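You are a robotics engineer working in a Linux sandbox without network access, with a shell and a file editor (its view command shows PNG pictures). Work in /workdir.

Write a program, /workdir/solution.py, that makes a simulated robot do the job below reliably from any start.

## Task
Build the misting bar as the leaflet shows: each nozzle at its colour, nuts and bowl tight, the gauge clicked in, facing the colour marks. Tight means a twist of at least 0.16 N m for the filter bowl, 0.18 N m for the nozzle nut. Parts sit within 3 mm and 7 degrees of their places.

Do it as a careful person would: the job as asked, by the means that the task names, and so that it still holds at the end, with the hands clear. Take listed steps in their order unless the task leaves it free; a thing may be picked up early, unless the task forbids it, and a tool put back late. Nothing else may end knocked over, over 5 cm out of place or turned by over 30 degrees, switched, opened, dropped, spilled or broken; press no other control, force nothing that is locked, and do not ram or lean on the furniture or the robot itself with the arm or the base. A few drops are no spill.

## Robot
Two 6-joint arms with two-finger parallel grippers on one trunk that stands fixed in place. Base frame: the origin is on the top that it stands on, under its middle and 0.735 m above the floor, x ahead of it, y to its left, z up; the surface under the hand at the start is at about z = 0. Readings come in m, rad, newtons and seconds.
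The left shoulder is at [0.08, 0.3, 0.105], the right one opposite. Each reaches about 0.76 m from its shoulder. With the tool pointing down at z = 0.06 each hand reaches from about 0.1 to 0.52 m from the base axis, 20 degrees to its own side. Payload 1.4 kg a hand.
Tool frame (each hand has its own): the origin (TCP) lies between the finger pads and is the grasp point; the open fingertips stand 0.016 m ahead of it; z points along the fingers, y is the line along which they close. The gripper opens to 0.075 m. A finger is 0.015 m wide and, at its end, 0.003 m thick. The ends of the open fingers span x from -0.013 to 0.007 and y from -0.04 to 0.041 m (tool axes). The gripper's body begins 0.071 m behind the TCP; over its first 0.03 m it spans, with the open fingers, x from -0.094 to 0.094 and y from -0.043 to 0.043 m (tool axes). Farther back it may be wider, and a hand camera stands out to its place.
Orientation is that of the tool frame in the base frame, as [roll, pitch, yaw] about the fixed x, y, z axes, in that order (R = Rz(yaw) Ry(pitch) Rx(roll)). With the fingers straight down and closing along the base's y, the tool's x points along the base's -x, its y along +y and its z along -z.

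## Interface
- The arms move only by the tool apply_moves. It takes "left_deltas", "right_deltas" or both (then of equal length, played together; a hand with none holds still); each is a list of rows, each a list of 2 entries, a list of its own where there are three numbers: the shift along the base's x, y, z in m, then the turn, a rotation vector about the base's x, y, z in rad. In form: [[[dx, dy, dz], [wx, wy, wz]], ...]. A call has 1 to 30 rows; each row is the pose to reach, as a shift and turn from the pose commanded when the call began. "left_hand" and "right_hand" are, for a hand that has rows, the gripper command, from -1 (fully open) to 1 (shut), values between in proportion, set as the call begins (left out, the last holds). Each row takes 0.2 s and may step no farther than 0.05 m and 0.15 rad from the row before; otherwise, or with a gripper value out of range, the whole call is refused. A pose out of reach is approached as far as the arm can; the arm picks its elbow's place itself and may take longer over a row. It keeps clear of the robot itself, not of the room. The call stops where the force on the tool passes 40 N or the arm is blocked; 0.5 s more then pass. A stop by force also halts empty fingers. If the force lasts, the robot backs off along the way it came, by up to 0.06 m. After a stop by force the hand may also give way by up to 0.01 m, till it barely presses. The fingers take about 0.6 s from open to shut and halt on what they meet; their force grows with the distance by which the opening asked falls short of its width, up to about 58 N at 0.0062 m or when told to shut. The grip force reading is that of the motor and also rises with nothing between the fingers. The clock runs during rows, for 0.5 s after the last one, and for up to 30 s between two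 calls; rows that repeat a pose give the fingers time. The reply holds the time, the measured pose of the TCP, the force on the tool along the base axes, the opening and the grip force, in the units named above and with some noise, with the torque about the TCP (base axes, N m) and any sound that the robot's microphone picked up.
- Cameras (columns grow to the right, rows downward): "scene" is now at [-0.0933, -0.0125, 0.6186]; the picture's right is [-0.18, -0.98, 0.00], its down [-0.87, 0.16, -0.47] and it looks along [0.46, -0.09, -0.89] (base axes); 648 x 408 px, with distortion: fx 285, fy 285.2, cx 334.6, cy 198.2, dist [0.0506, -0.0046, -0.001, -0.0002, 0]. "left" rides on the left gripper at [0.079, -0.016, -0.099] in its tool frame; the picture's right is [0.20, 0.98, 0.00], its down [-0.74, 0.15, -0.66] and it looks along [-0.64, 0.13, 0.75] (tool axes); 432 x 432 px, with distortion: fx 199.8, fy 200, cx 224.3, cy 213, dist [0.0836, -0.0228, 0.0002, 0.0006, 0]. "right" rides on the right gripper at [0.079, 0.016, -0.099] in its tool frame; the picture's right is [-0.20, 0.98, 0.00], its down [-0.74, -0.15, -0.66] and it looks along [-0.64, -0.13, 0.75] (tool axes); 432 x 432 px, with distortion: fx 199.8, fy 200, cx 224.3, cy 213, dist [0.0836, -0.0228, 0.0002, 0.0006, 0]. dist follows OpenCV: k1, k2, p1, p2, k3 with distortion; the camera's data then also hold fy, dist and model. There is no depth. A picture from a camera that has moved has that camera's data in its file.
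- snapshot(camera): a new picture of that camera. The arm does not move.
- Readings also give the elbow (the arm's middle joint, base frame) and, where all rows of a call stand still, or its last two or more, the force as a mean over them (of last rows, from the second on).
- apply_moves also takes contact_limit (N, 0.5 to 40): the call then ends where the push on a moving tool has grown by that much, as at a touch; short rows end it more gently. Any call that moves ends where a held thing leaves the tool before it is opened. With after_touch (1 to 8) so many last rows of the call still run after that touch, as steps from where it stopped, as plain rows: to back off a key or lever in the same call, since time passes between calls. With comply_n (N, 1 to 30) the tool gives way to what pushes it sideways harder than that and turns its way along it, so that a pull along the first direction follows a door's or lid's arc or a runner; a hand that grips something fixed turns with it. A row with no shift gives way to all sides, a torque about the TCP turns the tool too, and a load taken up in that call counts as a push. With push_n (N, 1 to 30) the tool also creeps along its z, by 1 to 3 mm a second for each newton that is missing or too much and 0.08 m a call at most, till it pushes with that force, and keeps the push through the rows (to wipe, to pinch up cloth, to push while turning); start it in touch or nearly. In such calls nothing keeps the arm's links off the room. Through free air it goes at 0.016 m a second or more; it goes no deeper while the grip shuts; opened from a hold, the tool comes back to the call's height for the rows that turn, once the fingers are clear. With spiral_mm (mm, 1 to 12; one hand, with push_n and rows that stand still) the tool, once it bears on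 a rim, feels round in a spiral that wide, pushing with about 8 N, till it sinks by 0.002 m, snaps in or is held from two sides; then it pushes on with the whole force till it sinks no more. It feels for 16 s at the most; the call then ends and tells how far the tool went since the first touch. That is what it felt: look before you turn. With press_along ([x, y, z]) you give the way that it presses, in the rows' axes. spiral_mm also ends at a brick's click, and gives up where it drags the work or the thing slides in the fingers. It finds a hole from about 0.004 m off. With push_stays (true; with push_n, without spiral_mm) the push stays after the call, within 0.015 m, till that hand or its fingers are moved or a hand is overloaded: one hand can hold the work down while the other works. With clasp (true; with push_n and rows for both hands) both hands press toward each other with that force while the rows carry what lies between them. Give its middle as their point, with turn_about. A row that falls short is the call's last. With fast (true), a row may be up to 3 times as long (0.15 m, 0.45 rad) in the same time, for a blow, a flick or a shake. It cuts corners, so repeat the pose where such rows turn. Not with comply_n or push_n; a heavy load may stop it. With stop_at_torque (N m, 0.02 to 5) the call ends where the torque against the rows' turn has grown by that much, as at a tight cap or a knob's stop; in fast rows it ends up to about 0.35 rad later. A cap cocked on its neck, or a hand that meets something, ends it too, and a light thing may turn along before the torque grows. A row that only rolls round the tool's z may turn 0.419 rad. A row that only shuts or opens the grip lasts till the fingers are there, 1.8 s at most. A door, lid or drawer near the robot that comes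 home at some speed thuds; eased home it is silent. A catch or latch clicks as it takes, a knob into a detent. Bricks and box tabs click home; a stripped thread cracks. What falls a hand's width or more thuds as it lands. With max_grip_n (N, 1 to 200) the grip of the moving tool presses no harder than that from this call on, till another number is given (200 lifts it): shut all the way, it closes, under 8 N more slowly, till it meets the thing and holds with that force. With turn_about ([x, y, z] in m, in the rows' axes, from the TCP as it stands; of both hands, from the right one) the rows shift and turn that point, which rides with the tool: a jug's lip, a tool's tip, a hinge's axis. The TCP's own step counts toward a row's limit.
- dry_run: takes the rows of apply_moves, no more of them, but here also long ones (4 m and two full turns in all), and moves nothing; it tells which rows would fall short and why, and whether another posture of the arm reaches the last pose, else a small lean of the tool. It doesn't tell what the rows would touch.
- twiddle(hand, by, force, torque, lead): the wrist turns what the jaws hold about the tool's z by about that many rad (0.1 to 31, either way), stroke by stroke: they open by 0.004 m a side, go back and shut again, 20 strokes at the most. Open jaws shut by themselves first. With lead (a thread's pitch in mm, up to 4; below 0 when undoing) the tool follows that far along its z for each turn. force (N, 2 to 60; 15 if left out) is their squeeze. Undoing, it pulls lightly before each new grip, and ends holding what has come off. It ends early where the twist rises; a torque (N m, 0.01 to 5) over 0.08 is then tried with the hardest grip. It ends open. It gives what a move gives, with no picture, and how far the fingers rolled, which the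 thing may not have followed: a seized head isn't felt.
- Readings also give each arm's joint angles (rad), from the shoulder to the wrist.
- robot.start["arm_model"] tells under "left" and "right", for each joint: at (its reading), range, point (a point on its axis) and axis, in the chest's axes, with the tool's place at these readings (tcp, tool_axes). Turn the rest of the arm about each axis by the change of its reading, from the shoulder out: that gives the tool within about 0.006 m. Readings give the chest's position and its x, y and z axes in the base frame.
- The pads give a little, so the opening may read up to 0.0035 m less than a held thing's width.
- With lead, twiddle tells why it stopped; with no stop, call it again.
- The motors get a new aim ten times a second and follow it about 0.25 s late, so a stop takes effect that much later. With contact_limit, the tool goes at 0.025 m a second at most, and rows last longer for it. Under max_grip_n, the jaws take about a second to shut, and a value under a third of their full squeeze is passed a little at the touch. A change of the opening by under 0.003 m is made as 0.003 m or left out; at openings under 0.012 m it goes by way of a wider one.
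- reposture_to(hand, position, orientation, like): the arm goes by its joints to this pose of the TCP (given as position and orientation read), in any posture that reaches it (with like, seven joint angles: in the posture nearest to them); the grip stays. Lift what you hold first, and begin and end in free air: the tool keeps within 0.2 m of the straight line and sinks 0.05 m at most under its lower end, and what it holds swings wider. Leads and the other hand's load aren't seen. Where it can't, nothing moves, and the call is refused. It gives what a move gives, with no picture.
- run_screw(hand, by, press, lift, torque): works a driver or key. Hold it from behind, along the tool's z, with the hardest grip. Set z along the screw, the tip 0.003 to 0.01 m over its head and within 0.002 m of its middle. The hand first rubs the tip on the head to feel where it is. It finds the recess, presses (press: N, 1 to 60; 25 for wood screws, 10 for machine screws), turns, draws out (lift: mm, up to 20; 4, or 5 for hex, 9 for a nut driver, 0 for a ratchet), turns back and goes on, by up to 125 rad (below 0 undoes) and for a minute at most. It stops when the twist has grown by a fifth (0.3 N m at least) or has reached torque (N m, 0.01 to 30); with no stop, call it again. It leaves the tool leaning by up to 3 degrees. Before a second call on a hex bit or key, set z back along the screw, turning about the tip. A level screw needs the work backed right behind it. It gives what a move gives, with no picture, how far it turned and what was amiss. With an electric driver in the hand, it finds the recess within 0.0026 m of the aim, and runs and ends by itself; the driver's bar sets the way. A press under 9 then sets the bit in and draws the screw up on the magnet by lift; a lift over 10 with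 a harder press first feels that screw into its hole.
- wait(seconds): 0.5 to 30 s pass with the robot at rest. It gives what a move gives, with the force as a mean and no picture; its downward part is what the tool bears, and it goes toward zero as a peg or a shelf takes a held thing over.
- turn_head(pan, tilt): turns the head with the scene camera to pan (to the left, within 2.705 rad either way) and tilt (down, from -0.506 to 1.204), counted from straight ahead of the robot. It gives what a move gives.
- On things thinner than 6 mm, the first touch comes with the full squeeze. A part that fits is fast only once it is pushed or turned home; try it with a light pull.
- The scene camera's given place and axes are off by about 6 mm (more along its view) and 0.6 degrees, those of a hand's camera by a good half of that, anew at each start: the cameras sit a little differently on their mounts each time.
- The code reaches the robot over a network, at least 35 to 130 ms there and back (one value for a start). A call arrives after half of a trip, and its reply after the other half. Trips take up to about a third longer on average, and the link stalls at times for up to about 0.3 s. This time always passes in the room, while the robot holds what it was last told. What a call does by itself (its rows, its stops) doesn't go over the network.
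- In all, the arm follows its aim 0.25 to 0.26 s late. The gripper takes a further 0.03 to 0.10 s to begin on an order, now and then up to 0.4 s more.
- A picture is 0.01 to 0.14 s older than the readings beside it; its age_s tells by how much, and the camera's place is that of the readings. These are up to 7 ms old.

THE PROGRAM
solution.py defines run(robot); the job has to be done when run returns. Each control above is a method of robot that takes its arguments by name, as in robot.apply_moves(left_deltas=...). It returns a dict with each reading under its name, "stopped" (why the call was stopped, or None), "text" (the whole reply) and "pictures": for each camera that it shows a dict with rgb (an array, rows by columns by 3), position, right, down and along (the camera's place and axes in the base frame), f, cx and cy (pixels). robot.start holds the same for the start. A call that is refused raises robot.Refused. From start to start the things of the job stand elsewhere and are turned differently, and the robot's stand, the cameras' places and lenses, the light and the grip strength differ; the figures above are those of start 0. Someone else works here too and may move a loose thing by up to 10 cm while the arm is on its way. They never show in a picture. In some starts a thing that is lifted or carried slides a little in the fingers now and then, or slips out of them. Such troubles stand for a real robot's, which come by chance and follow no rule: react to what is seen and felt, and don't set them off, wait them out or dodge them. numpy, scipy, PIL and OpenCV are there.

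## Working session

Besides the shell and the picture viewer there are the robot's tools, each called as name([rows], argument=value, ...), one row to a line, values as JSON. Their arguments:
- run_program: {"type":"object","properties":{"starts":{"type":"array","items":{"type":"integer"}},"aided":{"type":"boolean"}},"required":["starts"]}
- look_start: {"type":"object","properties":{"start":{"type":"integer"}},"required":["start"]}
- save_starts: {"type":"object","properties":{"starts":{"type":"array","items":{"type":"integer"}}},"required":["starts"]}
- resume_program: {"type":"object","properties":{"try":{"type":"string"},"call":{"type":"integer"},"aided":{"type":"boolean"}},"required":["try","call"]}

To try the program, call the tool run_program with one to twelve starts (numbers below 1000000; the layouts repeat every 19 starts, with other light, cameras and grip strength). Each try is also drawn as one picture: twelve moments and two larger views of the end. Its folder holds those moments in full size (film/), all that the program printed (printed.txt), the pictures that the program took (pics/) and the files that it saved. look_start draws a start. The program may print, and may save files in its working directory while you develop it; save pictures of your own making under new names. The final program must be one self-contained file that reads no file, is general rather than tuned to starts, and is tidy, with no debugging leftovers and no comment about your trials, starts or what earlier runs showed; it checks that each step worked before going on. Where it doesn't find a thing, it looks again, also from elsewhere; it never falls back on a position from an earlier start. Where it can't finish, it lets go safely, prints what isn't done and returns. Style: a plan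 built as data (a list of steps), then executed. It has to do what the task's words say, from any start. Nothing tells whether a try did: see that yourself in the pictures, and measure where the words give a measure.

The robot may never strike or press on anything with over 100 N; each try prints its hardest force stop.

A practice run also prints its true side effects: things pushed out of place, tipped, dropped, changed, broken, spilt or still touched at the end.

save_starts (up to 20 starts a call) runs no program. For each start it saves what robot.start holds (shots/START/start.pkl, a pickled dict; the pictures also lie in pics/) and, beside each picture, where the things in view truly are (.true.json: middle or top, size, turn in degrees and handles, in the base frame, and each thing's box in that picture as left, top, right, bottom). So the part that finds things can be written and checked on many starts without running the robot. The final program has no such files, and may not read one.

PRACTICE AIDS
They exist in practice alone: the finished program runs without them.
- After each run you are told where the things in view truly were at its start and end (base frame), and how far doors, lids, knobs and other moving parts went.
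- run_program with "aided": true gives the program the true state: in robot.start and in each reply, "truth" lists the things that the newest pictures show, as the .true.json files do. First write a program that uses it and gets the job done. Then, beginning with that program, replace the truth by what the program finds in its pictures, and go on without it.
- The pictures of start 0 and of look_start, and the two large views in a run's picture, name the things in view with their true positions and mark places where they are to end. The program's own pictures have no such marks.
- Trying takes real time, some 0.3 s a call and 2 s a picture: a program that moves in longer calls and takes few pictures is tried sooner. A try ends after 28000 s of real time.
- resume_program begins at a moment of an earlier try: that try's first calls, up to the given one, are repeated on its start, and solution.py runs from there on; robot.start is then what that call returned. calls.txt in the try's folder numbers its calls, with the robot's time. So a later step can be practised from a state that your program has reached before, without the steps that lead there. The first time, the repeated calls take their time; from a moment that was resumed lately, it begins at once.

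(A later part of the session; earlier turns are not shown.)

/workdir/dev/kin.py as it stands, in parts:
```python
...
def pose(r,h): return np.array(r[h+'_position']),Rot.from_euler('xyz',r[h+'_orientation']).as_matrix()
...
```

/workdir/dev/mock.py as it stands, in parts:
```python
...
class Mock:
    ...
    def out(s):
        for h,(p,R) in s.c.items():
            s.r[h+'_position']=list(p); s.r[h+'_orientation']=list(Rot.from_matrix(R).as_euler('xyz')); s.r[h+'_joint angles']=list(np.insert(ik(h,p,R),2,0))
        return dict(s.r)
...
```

View /workdir/pics/v.png

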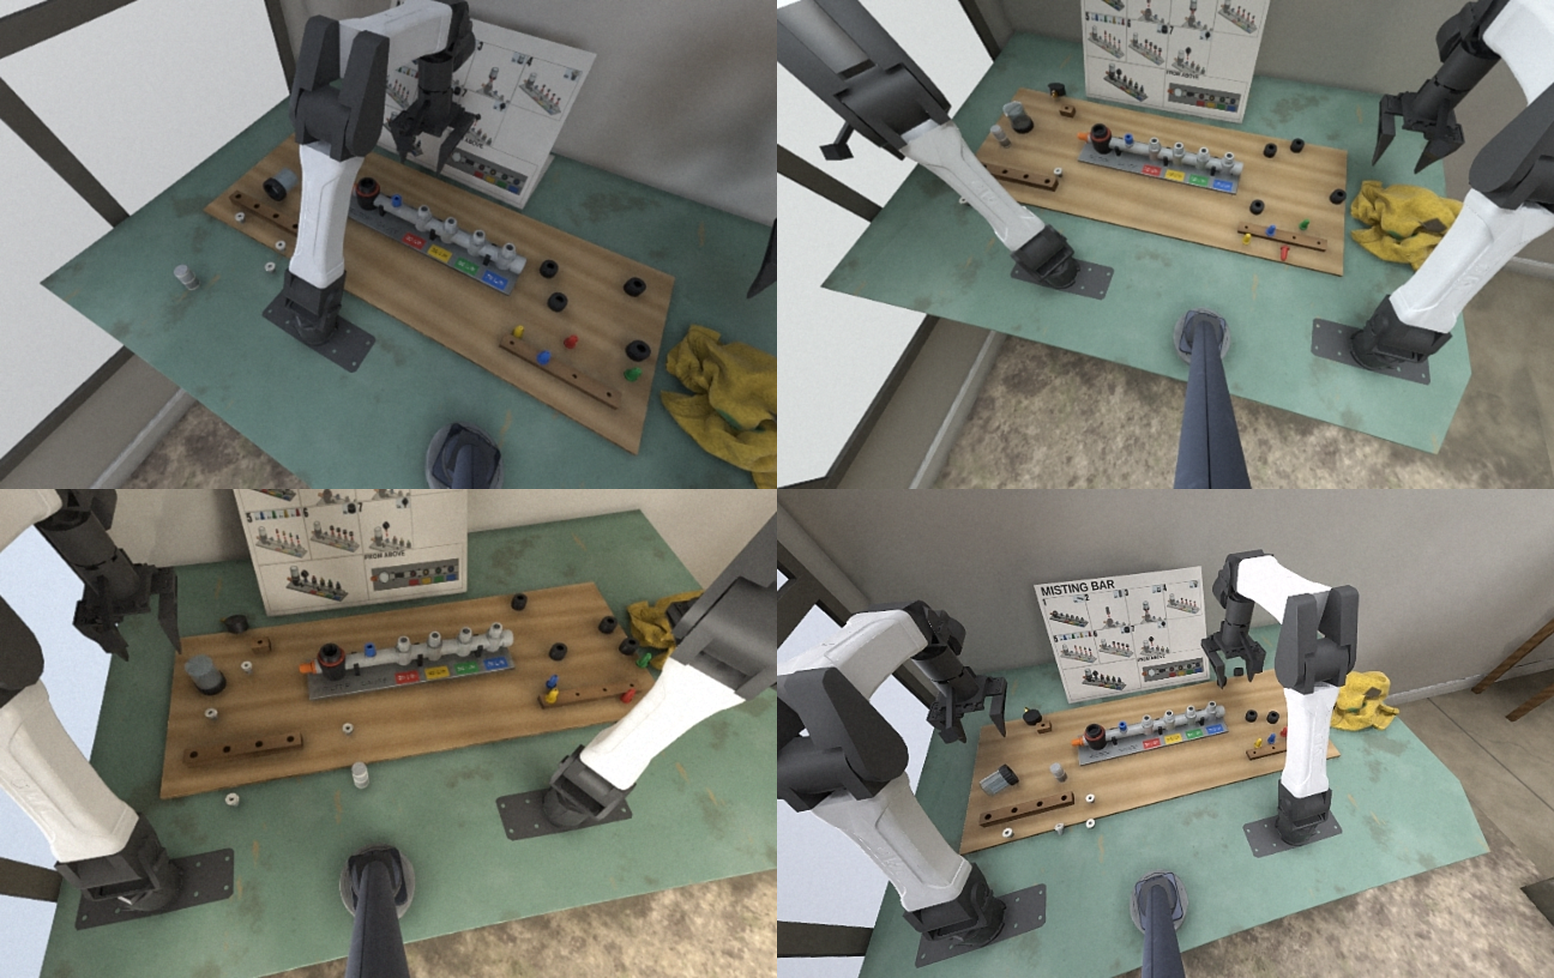

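```bash
mkdir -p /workdir/src; cd /workdir/src; cat > m1_geometry.py <<'E'
import itertools
from dataclasses import dataclass

import cv2
import numpy as np
from scipy.spatial import ConvexHull
from scipy.spatial.transform import Rotation

# ---------------------------------------------------------------- geometry

X, Y, Z = np.eye(3)
MM = 1e-3
DEG = np.pi / 180
norm = np.linalg.norm


def unit(v):
    return v / np.maximum(norm(v, axis=-1, keepdims=True), 1e-12)


def rot(w):
    """Rotation matrix of a rotation vector (or of each in a stack)."""
    return Rotation.from_rotvec(w).as_matrix()


def rotvec(R):
    return Rotation.from_matrix(R).as_rotvec()


def about(axis, angle):
    return rot(np.multiply.outer(angle, axis))


def angle_between(a, b):
    return np.arctan2(norm(np.cross(a, b), axis=-1), (a * b).sum(-1))


def turn_onto(a, b):
    """The least rotation that takes direction a to direction b."""
    axis = np.cross(a, b)
    return about(unit(axis) if norm(axis) > 1e-9 else frame_on(a)[:, 0], angle_between(a, b))


def frame_on(axis):
    u = unit(np.cross(axis, X if abs(axis[0]) < 0.9 else Y))
    return np.array([u, np.cross(axis, u), axis]).T


class Pose:
    """A rigid placement, or a stack of them."""

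    def __init__(self, p=(0, 0, 0), R=None):
        self.p = np.array(p, float)
        self.R = np.eye(3) if R is None else R

    def __matmul__(self, other):
        return Pose(self.p + (self.R @ other.p[..., None])[..., 0], self.R @ other.R)

    def __call__(self, points):
        return self.p + np.asarray(points) @ self.R.T

    def __getitem__(self, i):
        return Pose(self.p[i], self.R[i])

    @property
    def inv(self):
        Rt = np.swapaxes(self.R, -1, -2)
        return Pose(-(Rt @ self.p[..., None])[..., 0], Rt)

    @property
    def axis(self):
        return self.R[..., 2]

    def shifted(self, d):
        p = self.p + d
        return Pose(p, np.broadcast_to(self.R, p.shape + (3,)).copy())

    def nudged(self, x):
        return Pose(self.p + x[:3], rot(x[3:]) @ self.R)

    def turned(self, R, centre):
        return Pose(centre + R @ (self.p - centre), R @ self.R)

    def minus(self, other):
        return np.r_[self.p - other.p, rotvec(self.R @ other.R.T)]


# ---------------------------------------------------------------- arm kinematics

SIDE = {"left": 1, "right": -1}
LIMITS = np.array([[-2.5, 2.5], [-1.536, 2.059], [0.035, 3.054], [-1.536, 1.536], [0.035, 3.107], [-2.059, 2.059]])
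UPPER_ARM, FOREARM, WRIST = 0.264, np.array([0.245, 0, 0.06]), 0.074
FLANGE = np.array([[0, 0, 1.0], [0, 1, 0], [-1, 0, 0]])
TCP = np.array([0.044, 0, 0.1663])
DOWN = np.diag([-1.0, 1, -1])


def shoulder(hand):
    return np.array([0.06, 0.3 * SIDE[hand], 0.105])


def chain(hand, q):
    """Tool pose at joint angles q, with the places of shoulder, elbow, forearm end and wrist."""
    s, q = SIDE[hand], np.moveaxis(q, -1, 0)
    R = about(Z, -s * q[0])
    links = [shoulder(hand) + R @ (0.02 * X)]
    for angle, link in ((q[1], UPPER_ARM * Z), (q[2] - np.pi / 2, FOREARM), (q[3], WRIST * X)):
        R = R @ about(Y, angle)
        links.append(links[-1] + R @ link)
    R = R @ about(Z, s * (q[4] - np.pi / 2)) @ about(X, -s * q[5]) @ FLANGE
    return Pose(links[-1] + R @ TCP, R), links


def forward(hand, q):
    return chain(hand, q)[0]


def inverse(hand, pose):
    """Joint angles of a tool pose; NaN where the arm is too short."""
    s = SIDE[hand]
    w = pose.p - pose.R @ TCP - shoulder(hand)
    swing = np.arctan2(w[..., 1], w[..., 0])
    M = about(Z, -swing) @ pose.R @ FLANGE.T
    pitch = np.arctan2(-M[..., 2, 0], M[..., 0, 0])
    yaw = np.arcsin(np.clip(M[..., 1, 0], -1, 1))
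    roll = np.arctan2(-M[..., 1, 2], M[..., 1, 1])
    u = np.hypot(w[..., 0], w[..., 1]) - 0.02 - WRIST * np.cos(pitch)
    v = w[..., 2] + WRIST * np.sin(pitch)
    fore = norm(FOREARM)
    with np.errstate(invalid="ignore"):
        bend = np.arccos((u * u + v * v - UPPER_ARM**2 - fore**2) / (2 * UPPER_ARM * fore))
    q2 = np.arctan2(u, v) - np.arctan2(fore * np.sin(bend), UPPER_ARM + fore * np.cos(bend))
    q3 = bend + np.arctan2(FOREARM[2], FOREARM[0])
    q4 = (pitch - q2 - q3 + 1.5 * np.pi) % (2 * np.pi) - np.pi
    return np.stack([-s * swing, q2, q3, q4, np.pi / 2 + s * yaw, -s * roll], -1)


def joint_room(q):
    """How far the joints stay from their nearest limit; negative when out of reach."""
    return np.nan_to_num(np.minimum(q - LIMITS[:, 0], LIMITS[:, 1] - q).min(-1), nan=-1.0)
E
cat > m2_vision.py <<'E'
from m1_geometry import *  # dev

# ---------------------------------------------------------------- solid models

PALETTE = {
    "wood": (178, 140, 96), "table": (112, 146, 132), "rack": (140, 100, 68), "hole": (45, 32, 22),
    "plate": (150, 152, 156), "pipe": (185, 185, 188), "bore": (80, 80, 82), "black": (48, 47, 49),
    "pit": (18, 17, 17), "red": (195, 60, 58), "yellow": (215, 178, 40), "green": (55, 145, 72),
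    "blue": (55, 105, 195), "orange": (215, 120, 50), "seal": (180, 70, 55), "white": (215, 213, 208),
    "gauze": (105, 102, 100), "mesh": (170, 172, 180), "band": (200, 196, 186), "glass": (135, 148, 158),
    "brass": (150, 110, 35), "finger": (48, 47, 48), "unknown": (128, 128, 128),
}
MATERIAL = {name: i for i, name in enumerate(PALETTE)}
COLOURS = np.array(list(PALETTE.values()), float)


def lathe(profile, at=(0, 0, 0), axis=Z):
    """Round pieces along an axis from rows (start, end, first diameter, last diameter, material), in mm."""
    return [("round", (np.array(at) + axis * a) * MM, axis, (b - a) * MM, d0 * MM / 2, d1 * MM / 2, material)
            for a, b, d0, d1, material in profile]


def hull(points, material):
    return [("hull", np.array(points) * MM, material)]


def box(x, y, z, material):
    return hull(list(itertools.product(x, y, z)), material)


class Model:
    """A union of convex pieces that can be ray cast, outlined and measured against."""

    def __init__(self, pieces):
        self.rounds = [p[1:6] for p in pieces if p[0] == "round"]
        hulls = [p for p in pieces if p[0] == "hull"]
        self.material = np.array([MATERIAL[p[-1]] for p in pieces if p[0] == "round"]
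                                 + [MATERIAL[p[-1]] for p in hulls])
        self.frames = [frame_on(r[1]) for r in self.rounds]
        ring = about(Z, np.arange(16) * np.pi / 8)[:, :, 0]
        self.corners = [np.r_[c + r0 * ring @ F.T, c + a * h + r1 * ring @ F.T]
                        for (c, a, h, r0, r1), F in zip(self.rounds, self.frames)]
        self.planes, self.lines = [], []
        for _, points, _ in hulls:
            shape = ConvexHull(points)
            for i, neighbours in enumerate(shape.neighbors):
                for j in neighbours[neighbours > i]:
                    if shape.equations[i, :3] @ shape.equations[j, :3] < 0.999:
                        a, b = np.intersect1d(shape.simplices[i], shape.simplices[j])
                        self.lines.append((len(self.corners), points[a], points[b]))
            self.planes.append(np.unique(shape.equations.round(9), axis=0))
            self.corners.append(points)
        self.mid = np.array([(P.min(0) + P.max(0)) / 2 for P in self.corners])
        self.span = 1.03 * np.array([norm(P - m, axis=1).max() for P, m in zip(self.corners, self.mid)])
        self.points = np.concatenate(self.corners)
        self.radius = norm(self.points, axis=1).max()

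    def _hit_round(self, k, origin, rays):
        c, a, h, r0, r1 = self.rounds[k]
        w, slope = origin - c, (r1 - r0) / h
        wz, dz = w @ a, rays @ a
        r = r0 + slope * wz
        A, B = 1 - dz * dz * (1 + slope * slope), rays @ w - wz * dz - r * slope * dz
        t = (-B - np.sqrt(B * B - A * (w @ w - wz * wz - r * r))) / A
        z = wz + t * dz
        t[~((z >= 0) & (z <= h))] = np.inf
        normal = unit(w + t[:, None] * rays - z[:, None] * a) - slope * a
        if not 0 <= wz <= h:
            z_cap, r_cap, sign = (0, r0, -1) if wz < 0 else (h, r1, 1)
            t_cap = (z_cap - wz) / dz
            on_cap = ((w + t_cap[:, None] * rays - z_cap * a) ** 2).sum(1) < r_cap**2
            t[on_cap], normal[on_cap] = t_cap[on_cap], sign * a
        return t, normal

    def _hit_hull(self, k, origin, rays):
        planes = self.planes[k - len(self.rounds)]
        facing = rays @ planes[:, :3].T
        T = -(planes[:, :3] @ origin + planes[:, 3]) / facing
        entry = np.where(facing < 0, T, -np.inf)
        t = entry.max(1)
        t[t > np.where(facing > 0, T, np.inf).min(1)] = np.inf
        return t, planes[entry.argmax(1), :3]

    def cast(self, origin, rays):
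        """Distance, piece and normal of what each ray meets first."""
        depth, piece, normal = np.full(len(rays), np.inf), np.full(len(rays), -1), np.zeros((len(rays), 3))
        for k, (v, span) in enumerate(zip(self.mid - origin, self.span)):
            i = np.flatnonzero(rays @ v > np.sqrt(v @ v - span**2)) if v @ v > span**2 else np.arange(len(rays))
            if len(i):
                with np.errstate(all="ignore"):
                    t, n = (self._hit_round if k < len(self.rounds) else self._hit_hull)(k, origin, rays[i])
                hit = (t > 0) & (t < depth[i])
                depth[i[hit]], piece[i[hit]], normal[i[hit]] = t[hit], k, n[hit]
        return depth, piece, unit(normal)

    def edges(self, origin, gap):
        """Piece, place and tangent of samples on the creases and silhouettes seen from origin."""
        out, lines = [], list(self.lines)
        for k, ((c, a, h, r0, r1), F) in enumerate(zip(self.rounds, self.frames)):
            for z, r in ((0, r0), (h, r1))[int(h < 2e-4):]:
                count = int(2 * np.pi * r / (gap * norm(c - origin))) + 8
                t = np.linspace(0, 2 * np.pi, count, endpoint=False)[:, None]
                out.append((k, c + z * a + r * (np.cos(t) * F[:, 0] + np.sin(t) * F[:, 1]),
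                            np.cos(t) * F[:, 1] - np.sin(t) * F[:, 0]))
            w = (origin - c) @ F
            cosine = (r0 + (r1 - r0) / h * w[2]) / max(np.hypot(w[0], w[1]), 1e-9)
            if abs(cosine) < 1 and h > MM:
                for t in np.arctan2(w[1], w[0]) + np.array([-1, 1]) * np.arccos(cosine):
                    u = np.cos(t) * F[:, 0] + np.sin(t) * F[:, 1]
                    lines.append((k, c + r0 * u, c + h * a + r1 * u))
        for k, a, b in lines:
            length = norm(b - a)
            if length > MM:
                count = min(int(length / (gap * norm((a + b) / 2 - origin)) / (1 + length / 0.15)) + 1, 60)
                t = (np.arange(count)[:, None] + 0.5) / count
                out.append((k, a + t * (b - a), np.tile((b - a) / length, (count, 1))))
        return (np.concatenate([np.full(len(P), k) for k, P, _ in out]),
                np.concatenate([P for _, P, _ in out]), np.concatenate([T for _, _, T in out]))

    def distance(self, points):
        """Signed distance of points from the solid."""
        best = np.full(len(points), 1.0)
        for k, (mid, span) in enumerate(zip(self.mid, self.span)):
            i = np.flatnonzero(((points - mid) ** 2).sum(1) < (span + 0.07) ** 2)
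            if k < len(self.rounds):
                c, a, h, r0, r1 = self.rounds[k]
                w = points[i] - c
                z = w @ a
                out = norm(w - z[:, None] * a, axis=1) - (r0 + (r1 - r0) * np.clip(z / h, 0, 1))
                over = abs(z - h / 2) - h / 2
                d = np.hypot(np.maximum(out, 0), np.maximum(over, 0)) + np.minimum(np.maximum(out, over), 0)
            else:
                planes = self.planes[k - len(self.rounds)]
                d = (points[i] @ planes[:, :3].T + planes[:, 3]).max(1)
            best[i] = np.minimum(best[i], d)
        return best


@dataclass(eq=False)
class Body:
    model: Model
    pose: Pose


# ---------------------------------------------------------------- pictures

def shaded(material, normal):
    return COLOURS[material] * (0.72 + 0.28 * normal[..., 2:])


def muted(colour):
    """Colour with its brightness played down, since shade changes that most."""
    return colour - 0.55 * colour.mean(-1, keepdims=True)


def edge_match(low, high, want_low, want_high):
    """Step from low to high along the expected step, and how much it resembles that step (0 to 0.8)."""
    step, want = muted(high - low), muted(want_high - want_low)
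    size = norm(want, axis=-1)
    rise = (step * want).sum(-1) / size
    off = muted(high + low - want_low - want_high) / 2
    alike = np.exp(-(off**2).sum(-1) / (2 * (22 + 0.3 * size) ** 2))
    return rise, np.clip(rise / size, 0, 0.8) * np.clip(rise / (norm(step, axis=-1) + 3), 0, 1) ** 2 * alike


@dataclass
class Outline:
    """Visible edge samples of a body: its own coordinates, picture normals and the colours on both sides."""
    points: np.ndarray
    normals: np.ndarray
    low: np.ndarray
    high: np.ndarray
    piece: np.ndarray


class View:
    """One picture, white balanced, with its camera's pose and the robot's parts that show in it."""

    def __init__(self, picture, gains=1.0):
        self.image = picture["rgb"].astype(np.float32) * np.float32(gains)
        self.focal = np.array([picture["f"], picture.get("fy", picture["f"])])
        self.centre = np.array([picture["cx"], picture["cy"]])
        self.distortion = np.array(picture.get("dist", np.zeros(5)), float)
        axes = np.array([picture["right"], picture["down"], picture["along"]]).T
        self.pose = Pose(picture["position"], Rotation.from_matrix(axes).as_matrix())
        self.robot = []

    def _bend(self, n):
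        k1, k2, p1, p2 = self.distortion[:4]
        x, y = n[..., 0], n[..., 1]
        r = np.minimum(x * x + y * y, 3.0)
        g = 1 + k1 * r + k2 * r * r
        return np.stack([x * g + 2 * p1 * x * y + p2 * (r + 2 * x * x),
                         y * g + p1 * (r + 2 * y * y) + 2 * p2 * x * y], -1)

    def pixel(self, points):
        local = (points - self.pose.p) @ self.pose.R
        return self._bend(local[..., :2] / np.maximum(local[..., 2:], 1e-4)) * self.focal + self.centre

    def ray(self, uv):
        seen = (np.asarray(uv, float) - self.centre) / self.focal
        n = seen.copy()
        for _ in range(4):
            n += seen - self._bend(n)
        return unit(np.concatenate([n, np.ones_like(n[..., :1])], -1) @ self.pose.R.T)

    def at_height(self, uv, z):
        ray = self.ray(uv)
        return self.pose.p + ray * ((z - self.pose.p[2]) / np.minimum(ray[..., 2:], -1e-3))

    def inside(self, uv, margin):
        return (uv > margin).all(-1) & (uv < np.array(self.image.shape[1::-1]) - 1 - margin).all(-1)

    def sample(self, uv):
        uv = uv.astype(np.float32)
        return cv2.remap(self.image, uv[..., 0], uv[..., 1], cv2.INTER_LINEAR, borderMode=cv2.BORDER_REPLICATE)

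    def cast(self, bodies, rays):
        """Distance, body, piece, material and normal of what each ray meets; the table lies under all."""
        depth = np.where(rays[:, 2] < -0.05, self.pose.p[2] / np.maximum(-rays[:, 2], 0.05), 9.0)
        material = np.where(depth < 1.2, MATERIAL["table"], MATERIAL["unknown"])
        who, piece, normal = np.full(len(rays), -1), np.full(len(rays), -1), np.tile(Z, (len(rays), 1))
        for j, body in enumerate(bodies):
            v, R = body.pose.p - self.pose.p, body.pose.R
            if v @ v > body.model.radius**2 and not (rays @ v > np.sqrt(v @ v - body.model.radius**2)).any():
                continue
            t, k, n = body.model.cast(-v @ R, rays @ R)
            hit = t < depth
            depth[hit], who[hit], piece[hit], normal[hit] = t[hit], j, k[hit], n[hit] @ R.T
            material[hit] = body.model.material[k[hit]]
        return depth, who, piece, material, normal

    def outline(self, body, world, gap=3.0):
        piece, points, tangents = body.model.edges(body.pose.inv(self.pose.p), gap / self.focal[0])
        keep = self.inside(self.pixel(body.pose(points)), 5)
        piece, points, tangents = piece[keep], points[keep], tangents[keep]
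        place = body.pose(points)
        uv = self.pixel(place)
        normals = unit(self.pixel(place + 1e-4 * tangents @ body.pose.R.T) - uv) @ [[0, 1], [-1, 0]]
        bodies = [body] + [b for b in world + self.robot if b is not body]
        rays = self.ray(np.concatenate([uv + e * normals for e in (-0.15, 0.15, -1.2, 1.2)]))
        depth, who, hit, material, N = (x.reshape(4, len(uv), *x.shape[1:]) for x in self.cast(bodies, rays))
        far = norm(place - self.pose.p, axis=1)
        slack = 0.004 + 0.01 * far
        own = ((who[:2] == 0) & (hit[:2] == piece) & (abs(depth[:2] - far) < slack)).any(0)
        sharp = (material[0] != material[1]) | ((N[0] * N[1]).sum(1) < 0.5)
        low, high = shaded(material[2], N[2]), shaded(material[3], N[3])
        foreign = (material == MATERIAL["unknown"]) | (material == MATERIAL["finger"]) & (who != 0)
        keep = (own & sharp & (depth[:2].min(0) > far - slack) & (material[:2] == material[2:]).all(0)
                & (norm(low - high, axis=1) > 22) & ~foreign.any(0))
        return Outline(points[keep], normals[keep], low[keep], high[keep], piece[keep])

    def seek(self, body, outline, reach):
        """Where the picture shows each edge sample within reach pixels, and how surely."""
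        if not len(outline.points):
            return np.zeros((0, 2)), np.zeros(0)
        uv, n = self.pixel(body.pose(outline.points)), outline.normals
        steps = np.arange(-reach - 2, reach + 2.01, 0.5)
        line, across = uv[:, None] + steps[:, None] * n[:, None], n[:, None] @ [[0, 1], [-1, 0]]
        profile = (self.sample(line) + self.sample(line + across) + self.sample(line - across)) / 3
        rise, score = edge_match(profile[:, :-4], profile[:, 4:], outline.low[:, None], outline.high[:, None])
        steps = steps[2:-2]
        peak = np.zeros(rise.shape, bool)
        peak[:, 2:-2] = (rise[:, 2:-2] >= rise[:, 1:-3]) & (rise[:, 2:-2] >= rise[:, 3:-1])
        score = score * peak * np.exp(-0.7 * (steps / reach) ** 2)
        row, i = np.arange(len(uv)), np.clip(score.argmax(1), 2, len(steps) - 3)
        before, top, after = rise[row, i - 2], rise[row, i], rise[row, i + 2]
        at = steps[i] + np.clip(0.5 * (after - before) / np.maximum(2 * top - before - after, 1e-3), -0.5, 0.5)
        return uv + at[:, None] * n, np.clip(score[row, i] / 0.3, 0, 1) * np.clip(top / 15, 0, 1)

    def best_shift(self, body, world, reach):
        """The shift in pixels that lays the body's outline best on the picture, and the outline's middle."""
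        o = self.outline(body, world)
        if len(o.points) < 10:
            return np.zeros(2), self.centre
        contrast = norm(muted(o.high - o.low), axis=1) * (0.3 + 0.7 * (np.arange(len(o.points)) * 0.618 % 1))
        i = np.argsort(-contrast)[:300]
        uv, n = self.pixel(body.pose(o.points[i])), o.normals[i]
        steps = np.arange(-reach, reach + 1, 2)
        shifts = np.stack(np.meshgrid(steps, steps), -1).reshape(-1, 1, 2)
        score = edge_match(self.sample(shifts + uv - 2 * n), self.sample(shifts + uv + 2 * n), o.low[i], o.high[i])[1]
        score = score.mean(1) * np.exp(-0.1 * (shifts[:, 0] ** 2).sum(1) / reach**2)
        return shifts[score.argmax(), 0], uv.mean(0)


# ---------------------------------------------------------------- fitting models to pictures

@dataclass
class Fit:
    """Share of the outline that the pictures bear out, its sample count and the pose's information matrix."""
    quality: float
    count: int
    information: np.ndarray


def stiffness(sigmas, R=np.eye(3)):
    """Information matrix of a pose with these standard deviations of shift and turn along the axes R."""
    T = np.kron(np.eye(2), R)
    return T @ np.diag(np.array(sigmas, float) ** -2) @ T.T


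def fit_body(body, views, world, prior, reaches=(4, 3, 2, 2), anchor=None, gap=2.0):
    """Moves the body until its outline lies on the edges in the views; prior ties it to the anchor pose."""
    anchor = anchor or body.pose
    for reach in reaches:
        outlines = [view.outline(body, world, gap) for view in views]
        found = [view.seek(body, o, reach) for view, o in zip(views, outlines)]
        sure = np.concatenate([w for _, w in found])
        for step in range(4):
            miss, J = [], []
            for view, o, (seen, _) in zip(views, outlines, found):
                place = body.pose(o.points)
                uv = view.pixel(place)
                slope = np.stack([((view.pixel(place + 1e-5 * e) - uv) * o.normals).sum(1) for e in (X, Y, Z)], 1)
                miss.append(((seen - uv) * o.normals).sum(1))
                J.append(np.c_[slope, np.cross(place - body.pose.p, slope)] / 1e-5)
            miss, J = np.concatenate(miss), np.concatenate(J)
            scale = max(reach / (3 + step), 0.5)
            weight = sure / (1 + (miss / scale) ** 2) ** 2 / (2 * scale) ** 2
            information = J.T @ (J * weight[:, None])
            pull = J.T @ (weight * miss) + prior @ anchor.minus(body.pose)
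            body.pose = body.pose.nudged(np.linalg.solve(information + prior, pull))
    return Fit((sure * (abs(miss) < 1)).sum() / max(len(miss), 1), len(miss), information)


def fit_camera(view, body, world, search=0, sigmas=(0.008,) * 3 + (0.05,) * 3):
    """Moves the view's camera until the body's outline lies on the picture."""
    rig = [view.pose.inv @ part.pose for part in view.robot]

    def carry(pose):
        view.pose = pose
        for part, relative in zip(view.robot, rig):
            part.pose = pose @ relative

    if search:
        shift, middle = view.best_shift(body, world, search)
        carry(view.pose.turned(turn_onto(view.ray(middle + shift), view.ray(middle)), view.pose.p))
    lever = np.eye(6)
    lever[:3, 3:] = np.cross(np.eye(3), view.pose.p - body.pose.p).T
    copy = Body(body.model, body.pose)
    fit = fit_body(copy, [view], [b for b in world if b is not body], lever.T @ stiffness(sigmas) @ lever,
                   (12, 8, 6, 4, 3, 2) if search else (4, 3, 2), gap=3.0)
    carry(body.pose @ copy.pose.inv @ view.pose)
    back = np.linalg.inv(lever)
    return Fit(fit.quality, fit.count, back.T @ fit.information @ back)
E
cat > ../dev/dv.py <<'E'
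# dev helpers: drawing, generic shape fitter
import sys,pickle,json,os,time
sys.path.insert(0,'/workdir/src')
from m2_vision import *
np.set_printoptions(precision=3,suppress=True,linewidth=220)
def draw(v,items,scale=3,crop=None,size=None):
    im=np.clip(v.image,0,255).astype(np.uint8); o=np.zeros(2)
    if crop is not None:
        x,y,r=[int(round(a)) for a in crop]; x=min(max(x,0),im.shape[1]-1); y=min(max(y,0),im.shape[0]-1); im=cv2.copyMakeBorder(im,r,r,r,r,0)[y:y+2*r,x:x+2*r]; o=np.array([x-r,y-r])
        if size: scale=size/(2*r)
    im=cv2.resize(im,None,fx=scale,fy=scale,interpolation=cv2.INTER_CUBIC) if not size else cv2.resize(im,(size,size),interpolation=cv2.INTER_CUBIC)
    for uv,c in items:
        for u in uv: cv2.circle(im,tuple(int(x) for x in np.round(np.clip(((u-o+.5)*scale-.5),-9e3,9e3)*8)),8,c,-1,cv2.LINE_AA,3)
    return im
def ov(v,b,world,c=(255,0,255),gap=2.): return v.pixel(b.pose(v.outline(b,world,gap).points)),c
def tile(v,b,world,size=300,label='',more=(),r=None,flip=True):
    c=v.pixel(b.pose.p); r=r or b.model.radius*v.focal[0]/max((b.pose.p-v.pose.p)@v.pose.R[:,2],.05)*1.2+8
    im=draw(v,[ov(v,b,world)]+[ov(v,m,world,(0,255,255)) for m in more],crop=(*c,r),size=size)
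    if flip: im=im[::-1,::-1].copy()
    cv2.putText(im,label,(3,13),0,.42,(255,255,0),1,cv2.LINE_AA); return im
def sheet(T,cols,path='/workdir/pics/v.png'):
    T=list(T); T+=[np.zeros_like(T[0])]*(-len(T)%cols)
    cv2.imwrite(path,np.vstack([np.hstack(T[i:i+cols]) for i in range(0,len(T),cols)])[:,:,::-1])
def gains(img):
    x=img[::4,::4].reshape(-1,3)+1.; a=np.log(x[:,0]/x[:,1]); b=np.log(x[:,1]/x[:,2])
    m=(a>.13)&(a<.36)&(b>.2)&(b<.6)&(x[:,1]>60)
    return (COLOURS[MATERIAL['wood']]/np.median(x[m],0)).astype(np.float32) if m.sum()>100 else np.ones(3,np.float32)
def moved(M,M2,o):
    D=np.zeros_like(o.points); nr=len(M.rounds)
    for k in np.unique(o.piece):
        m=o.piece==k; P=o.points[m]
        if k<nr:
            c,a,h,r0,r1=M.rounds[k]; c2,a2,h2,s0,s1=M2.rounds[k]
            w=P-c; z=w@a; u=unit(w-z[:,None]*a); t=(z/h)[:,None]; D[m]=c2+t*h2*a2+u*(s0+t*(s1-s0))-P
        else:
            V=M.corners[k]; dV=M2.corners[k]-V
            if not dV.any(): continue
            I,J=np.triu_indices(len(V),1); e=V[J]-V[I]; t=np.clip(((P[:,None]-V[I])*e).sum(2)/((e*e).sum(1)+1e-15),0,1)
            j=norm(V[I]+t[...,None]*e-P[:,None],axis=2).argmin(1); t=t[np.arange(len(P)),j][:,None]; D[m]=(1-t)*dV[I[j]]+t*dV[J[j]]
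    return D
def shape_step(g,keys,cases,reach,damp=.5):
    """cases: list of (build(g)->Model, body, views, world, prior, anchor). One Gauss-Newton step on g (poses marginalised)."""
    A=np.eye(len(keys))*damp; b=np.zeros(len(keys)); cache={}; Q=[]
    for build,body,views,world,prior,anchor in cases:
        if build not in cache: cache[build]=(build(g),[build({**g,k:g[k]+.05}) for k in keys])
        M,M2=cache[build]; body.model=M
        f=fit_body(body,views,world,prior,(reach,reach),anchor); Q.append(f.quality)
        if f.quality<.15: continue
        R=[];W=[];J=[];G=[]
        for v in views:
            o=v.outline(body,world,2.)
            if not len(o.points): continue
            e,w=v.seek(body,o,reach); P=body.pose(o.points); uv=v.pixel(P)
            s=np.stack([((v.pixel(P+1e-5*x)-uv)*o.normals).sum(1) for x in (X,Y,Z)],1)/1e-5; r=((e-uv)*o.normals).sum(1)
            R.append(r); W.append(w/(1+(r/(reach/3))**2)); J.append(np.c_[s,np.cross(P-body.pose.p,s)]); G.append(np.stack([(moved(M,m,o)@body.pose.R.T*s).sum(1)/.05 for m in M2],1))
        r,w,J,G=(np.concatenate(x) for x in (R,W,J,G)); Hc=np.linalg.inv(J.T@(J*w[:,None])+prior); K=G.T@(J*w[:,None])
        A+=G.T@(G*w[:,None])-K@Hc@K.T; b+=G.T@(w*r)-K@Hc@(J.T@(w*r)+prior@anchor.minus(body.pose))
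    for k,x in zip(keys,np.linalg.solve(A,b)): g[k]+=float(x)
    return np.array(Q),np.sqrt(np.diag(np.linalg.inv(A)))
E
cat > ../dev/f1.py <<'E'
# finger shape fit
from dv import *
from functools import lru_cache
g=dict(a0=-3.,a1=2.,ta=2.,zb=0.,b0=-13.,b1=4.,tb=5.,zc=-36.,c0=-48.,c1=9.,yc=2.,yc0=2.,tc=22.,tc0=20.,yb=0.,ya=0.)
if os.path.exists('fg.json'): g.update(json.load(open('fg.json')))
@lru_cache(None)
def builder(w):
    def build(g):
        G=type('g',(),g); p=[]
        A=[(x,y,16) for x in (G.a0,G.a1) for y in (G.ya,G.ta)]; B=[(x,y,G.zb) for x in (G.b0,G.b1) for y in (G.yb,G.tb)]
        C=[(G.c0,G.yc0,G.zc),(G.c0,G.tc0,G.zc),(G.c1,G.yc,G.zc),(G.c1,G.tc,G.zc)]
        for s in (-1,1):
            for P in (A+B,B+C): p+=hull([(x,s*(w*500+y),z) for x,y,z in P],'finger')
        return Model(p)
    return build
def rd(r,h): return Pose(r[h+'_position'],Rotation.from_euler('xyz',r[h+'_orientation']).as_matrix())
back=Body(Model(box((-900,900),(-900,900),(0,9),'wood')),Pose())
cases=[]
def add(pic,r,h):
    v=View(pic,gains(pic['rgb'])); T=rd(r,h); b=Body(builder(round(r[h+'_width'],4))(g),T)
    v.robot=[Body(Model(box((-90,20),(-80,80),(-135,-38),'unknown')),T)]
    s,m=v.best_shift(b,[back],10); b.pose=T.shifted((v.ray(m+s)-v.ray(m))*.125)
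    cases.append((builder(round(r[h+'_width'],4)),b,[v],[back],stiffness([.003]*3+[.004]*3),T))
for s in (0,3):
    for e in pickle.load(open(f'/workdir/runs/007_start{s}/log.pkl','rb')): add(e['pic'],e['r'],e['cam'])
n=len(cases)
for s in range(19):
    d=pickle.load(open(f'/workdir/shots/{s}/start.pkl','rb'))
    for h in SIDE: add(d['pictures'][h],d,h)
keys=[k for k in g if k!='zc']
for it,reach in enumerate([6,5,4,3,3,2.5,2.5,2,2,2]):
    Q,sd=shape_step(g,keys,cases,reach,1.); off=np.array([c[5].inv(c[1].pose.p) for c in cases])*1e3
    if it%3==0: print(np.percentile(Q,[10,50,90]),{k:round(x,1) for k,x in g.items()},off[n:].mean(0),off[n:].std(0))
print(off[:n].round(1).reshape(4,-1)); json.dump(g,open('fg.json','w'))
sheet([draw(c[2][0],[ov(c[2][0],c[1],[back])],crop=(224,265,100),size=500) for c in [cases[i] for i in (0,3,5,7,10,n+5)]],3)
E
cd ../dev; export OMP_NUM_THREADS=1; time python3 f1.py
```

```text
[0.212 0.318 0.462] {'a0': -2.4, 'a1': 5.2, 'ta': 2.8, 'zb': -0.9, 'b0': -18.1, 'b1': 5.8, 'tb': 5.6, 'zc': -36.0, 'c0': -48.3, 'c1': 9.2, 'yc': 2.2, 'yc0': 1.2, 'tc': 22.4, 'tc0': 20.0, 'yb': -0.1, 'ya': -0.1} [ 1.168 -0.874  0.721] [1.908 1.717 1.253]
[0.358 0.59  0.759] {'a0': -3.9, 'a1': 7.1, 'ta': 2.6, 'zb': -6.3, 'b0': -24.6, 'b1': 7.2, 'tb': 6.5, 'zc': -36.0, 'c0': -48.3, 'c1': 2.3, 'yc': 2.6, 'yc0': 1.7, 'tc': 23.7, 'tc0': 20.0, 'yb': 0.1, 'ya': -0.1} [-0.857 -0.965 -1.124] [2.128 1.792 2.095]
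[0.496 0.745 0.984] {'a0': -4.5, 'a1': 6.5, 'ta': 2.6, 'zb': -10.3, 'b0': -29.9, 'b1': 6.7, 'tb': 7.1, 'zc': -36.0, 'c0': -48.3, 'c1': 6.4, 'yc': 3.4, 'yc0': 2.1, 'tc': 17.8, 'tc0': 20.0, 'yb': 0.3, 'ya': -0.2} [-0.257 -0.957 -0.879] [2.181 1.796 2.346]
[0.492 0.743 0.985] {'a0': -4.4, 'a1': 6.4, 'ta': 2.6, 'zb': -10.7, 'b0': -31.2, 'b1': 6.7, 'tb': 7.2, 'zc': -36.0, 'c0': -48.3, 'c1': 6.8, 'yc': 3.6, 'yc0': 2.4, 'tc': 17.5, 'tc0': 20.0, 'yb': 0.4, 'ya': -0.1} [-0.141 -0.96  -0.864] [2.174 1.801 2.336]
[[-1.3 -0.6  2.5 -1.1 -0.7  2.4 -0.6 -0.7  2.  -0.3 -0.7  1.4  0.7 -0.9  0.3 -1.1 -0.4  0.5 -1.2 -0.7  3. ]
 [-2.7  0.5  1.  -2.4  0.7  1.  -2.2  0.7  0.8 -1.7  0.9  0.  -1.1  1.  -0.7 -3.6  0.3 -1.6 -3.   0.5  1.6]
 [ 1.  -3.7  0.4  1.4 -3.4  0.   2.  -3.6 -1.   1.8 -3.6 -0.7  1.8 -3.7 -0.7 -1.5 -3.3  1.1  1.4 -3.7 -0. ]
 [ 3.6  0.1 -3.3  3.7  0.1 -3.5  3.9  0.2 -3.5  0.6 -1.5  1.8  3.4 -0.  -2.6 -1.1 -0.7  0.2  3.7  0.3 -3.8]]
real	0m21.988s
user	0m21.467s
sys	0m0.252s
```

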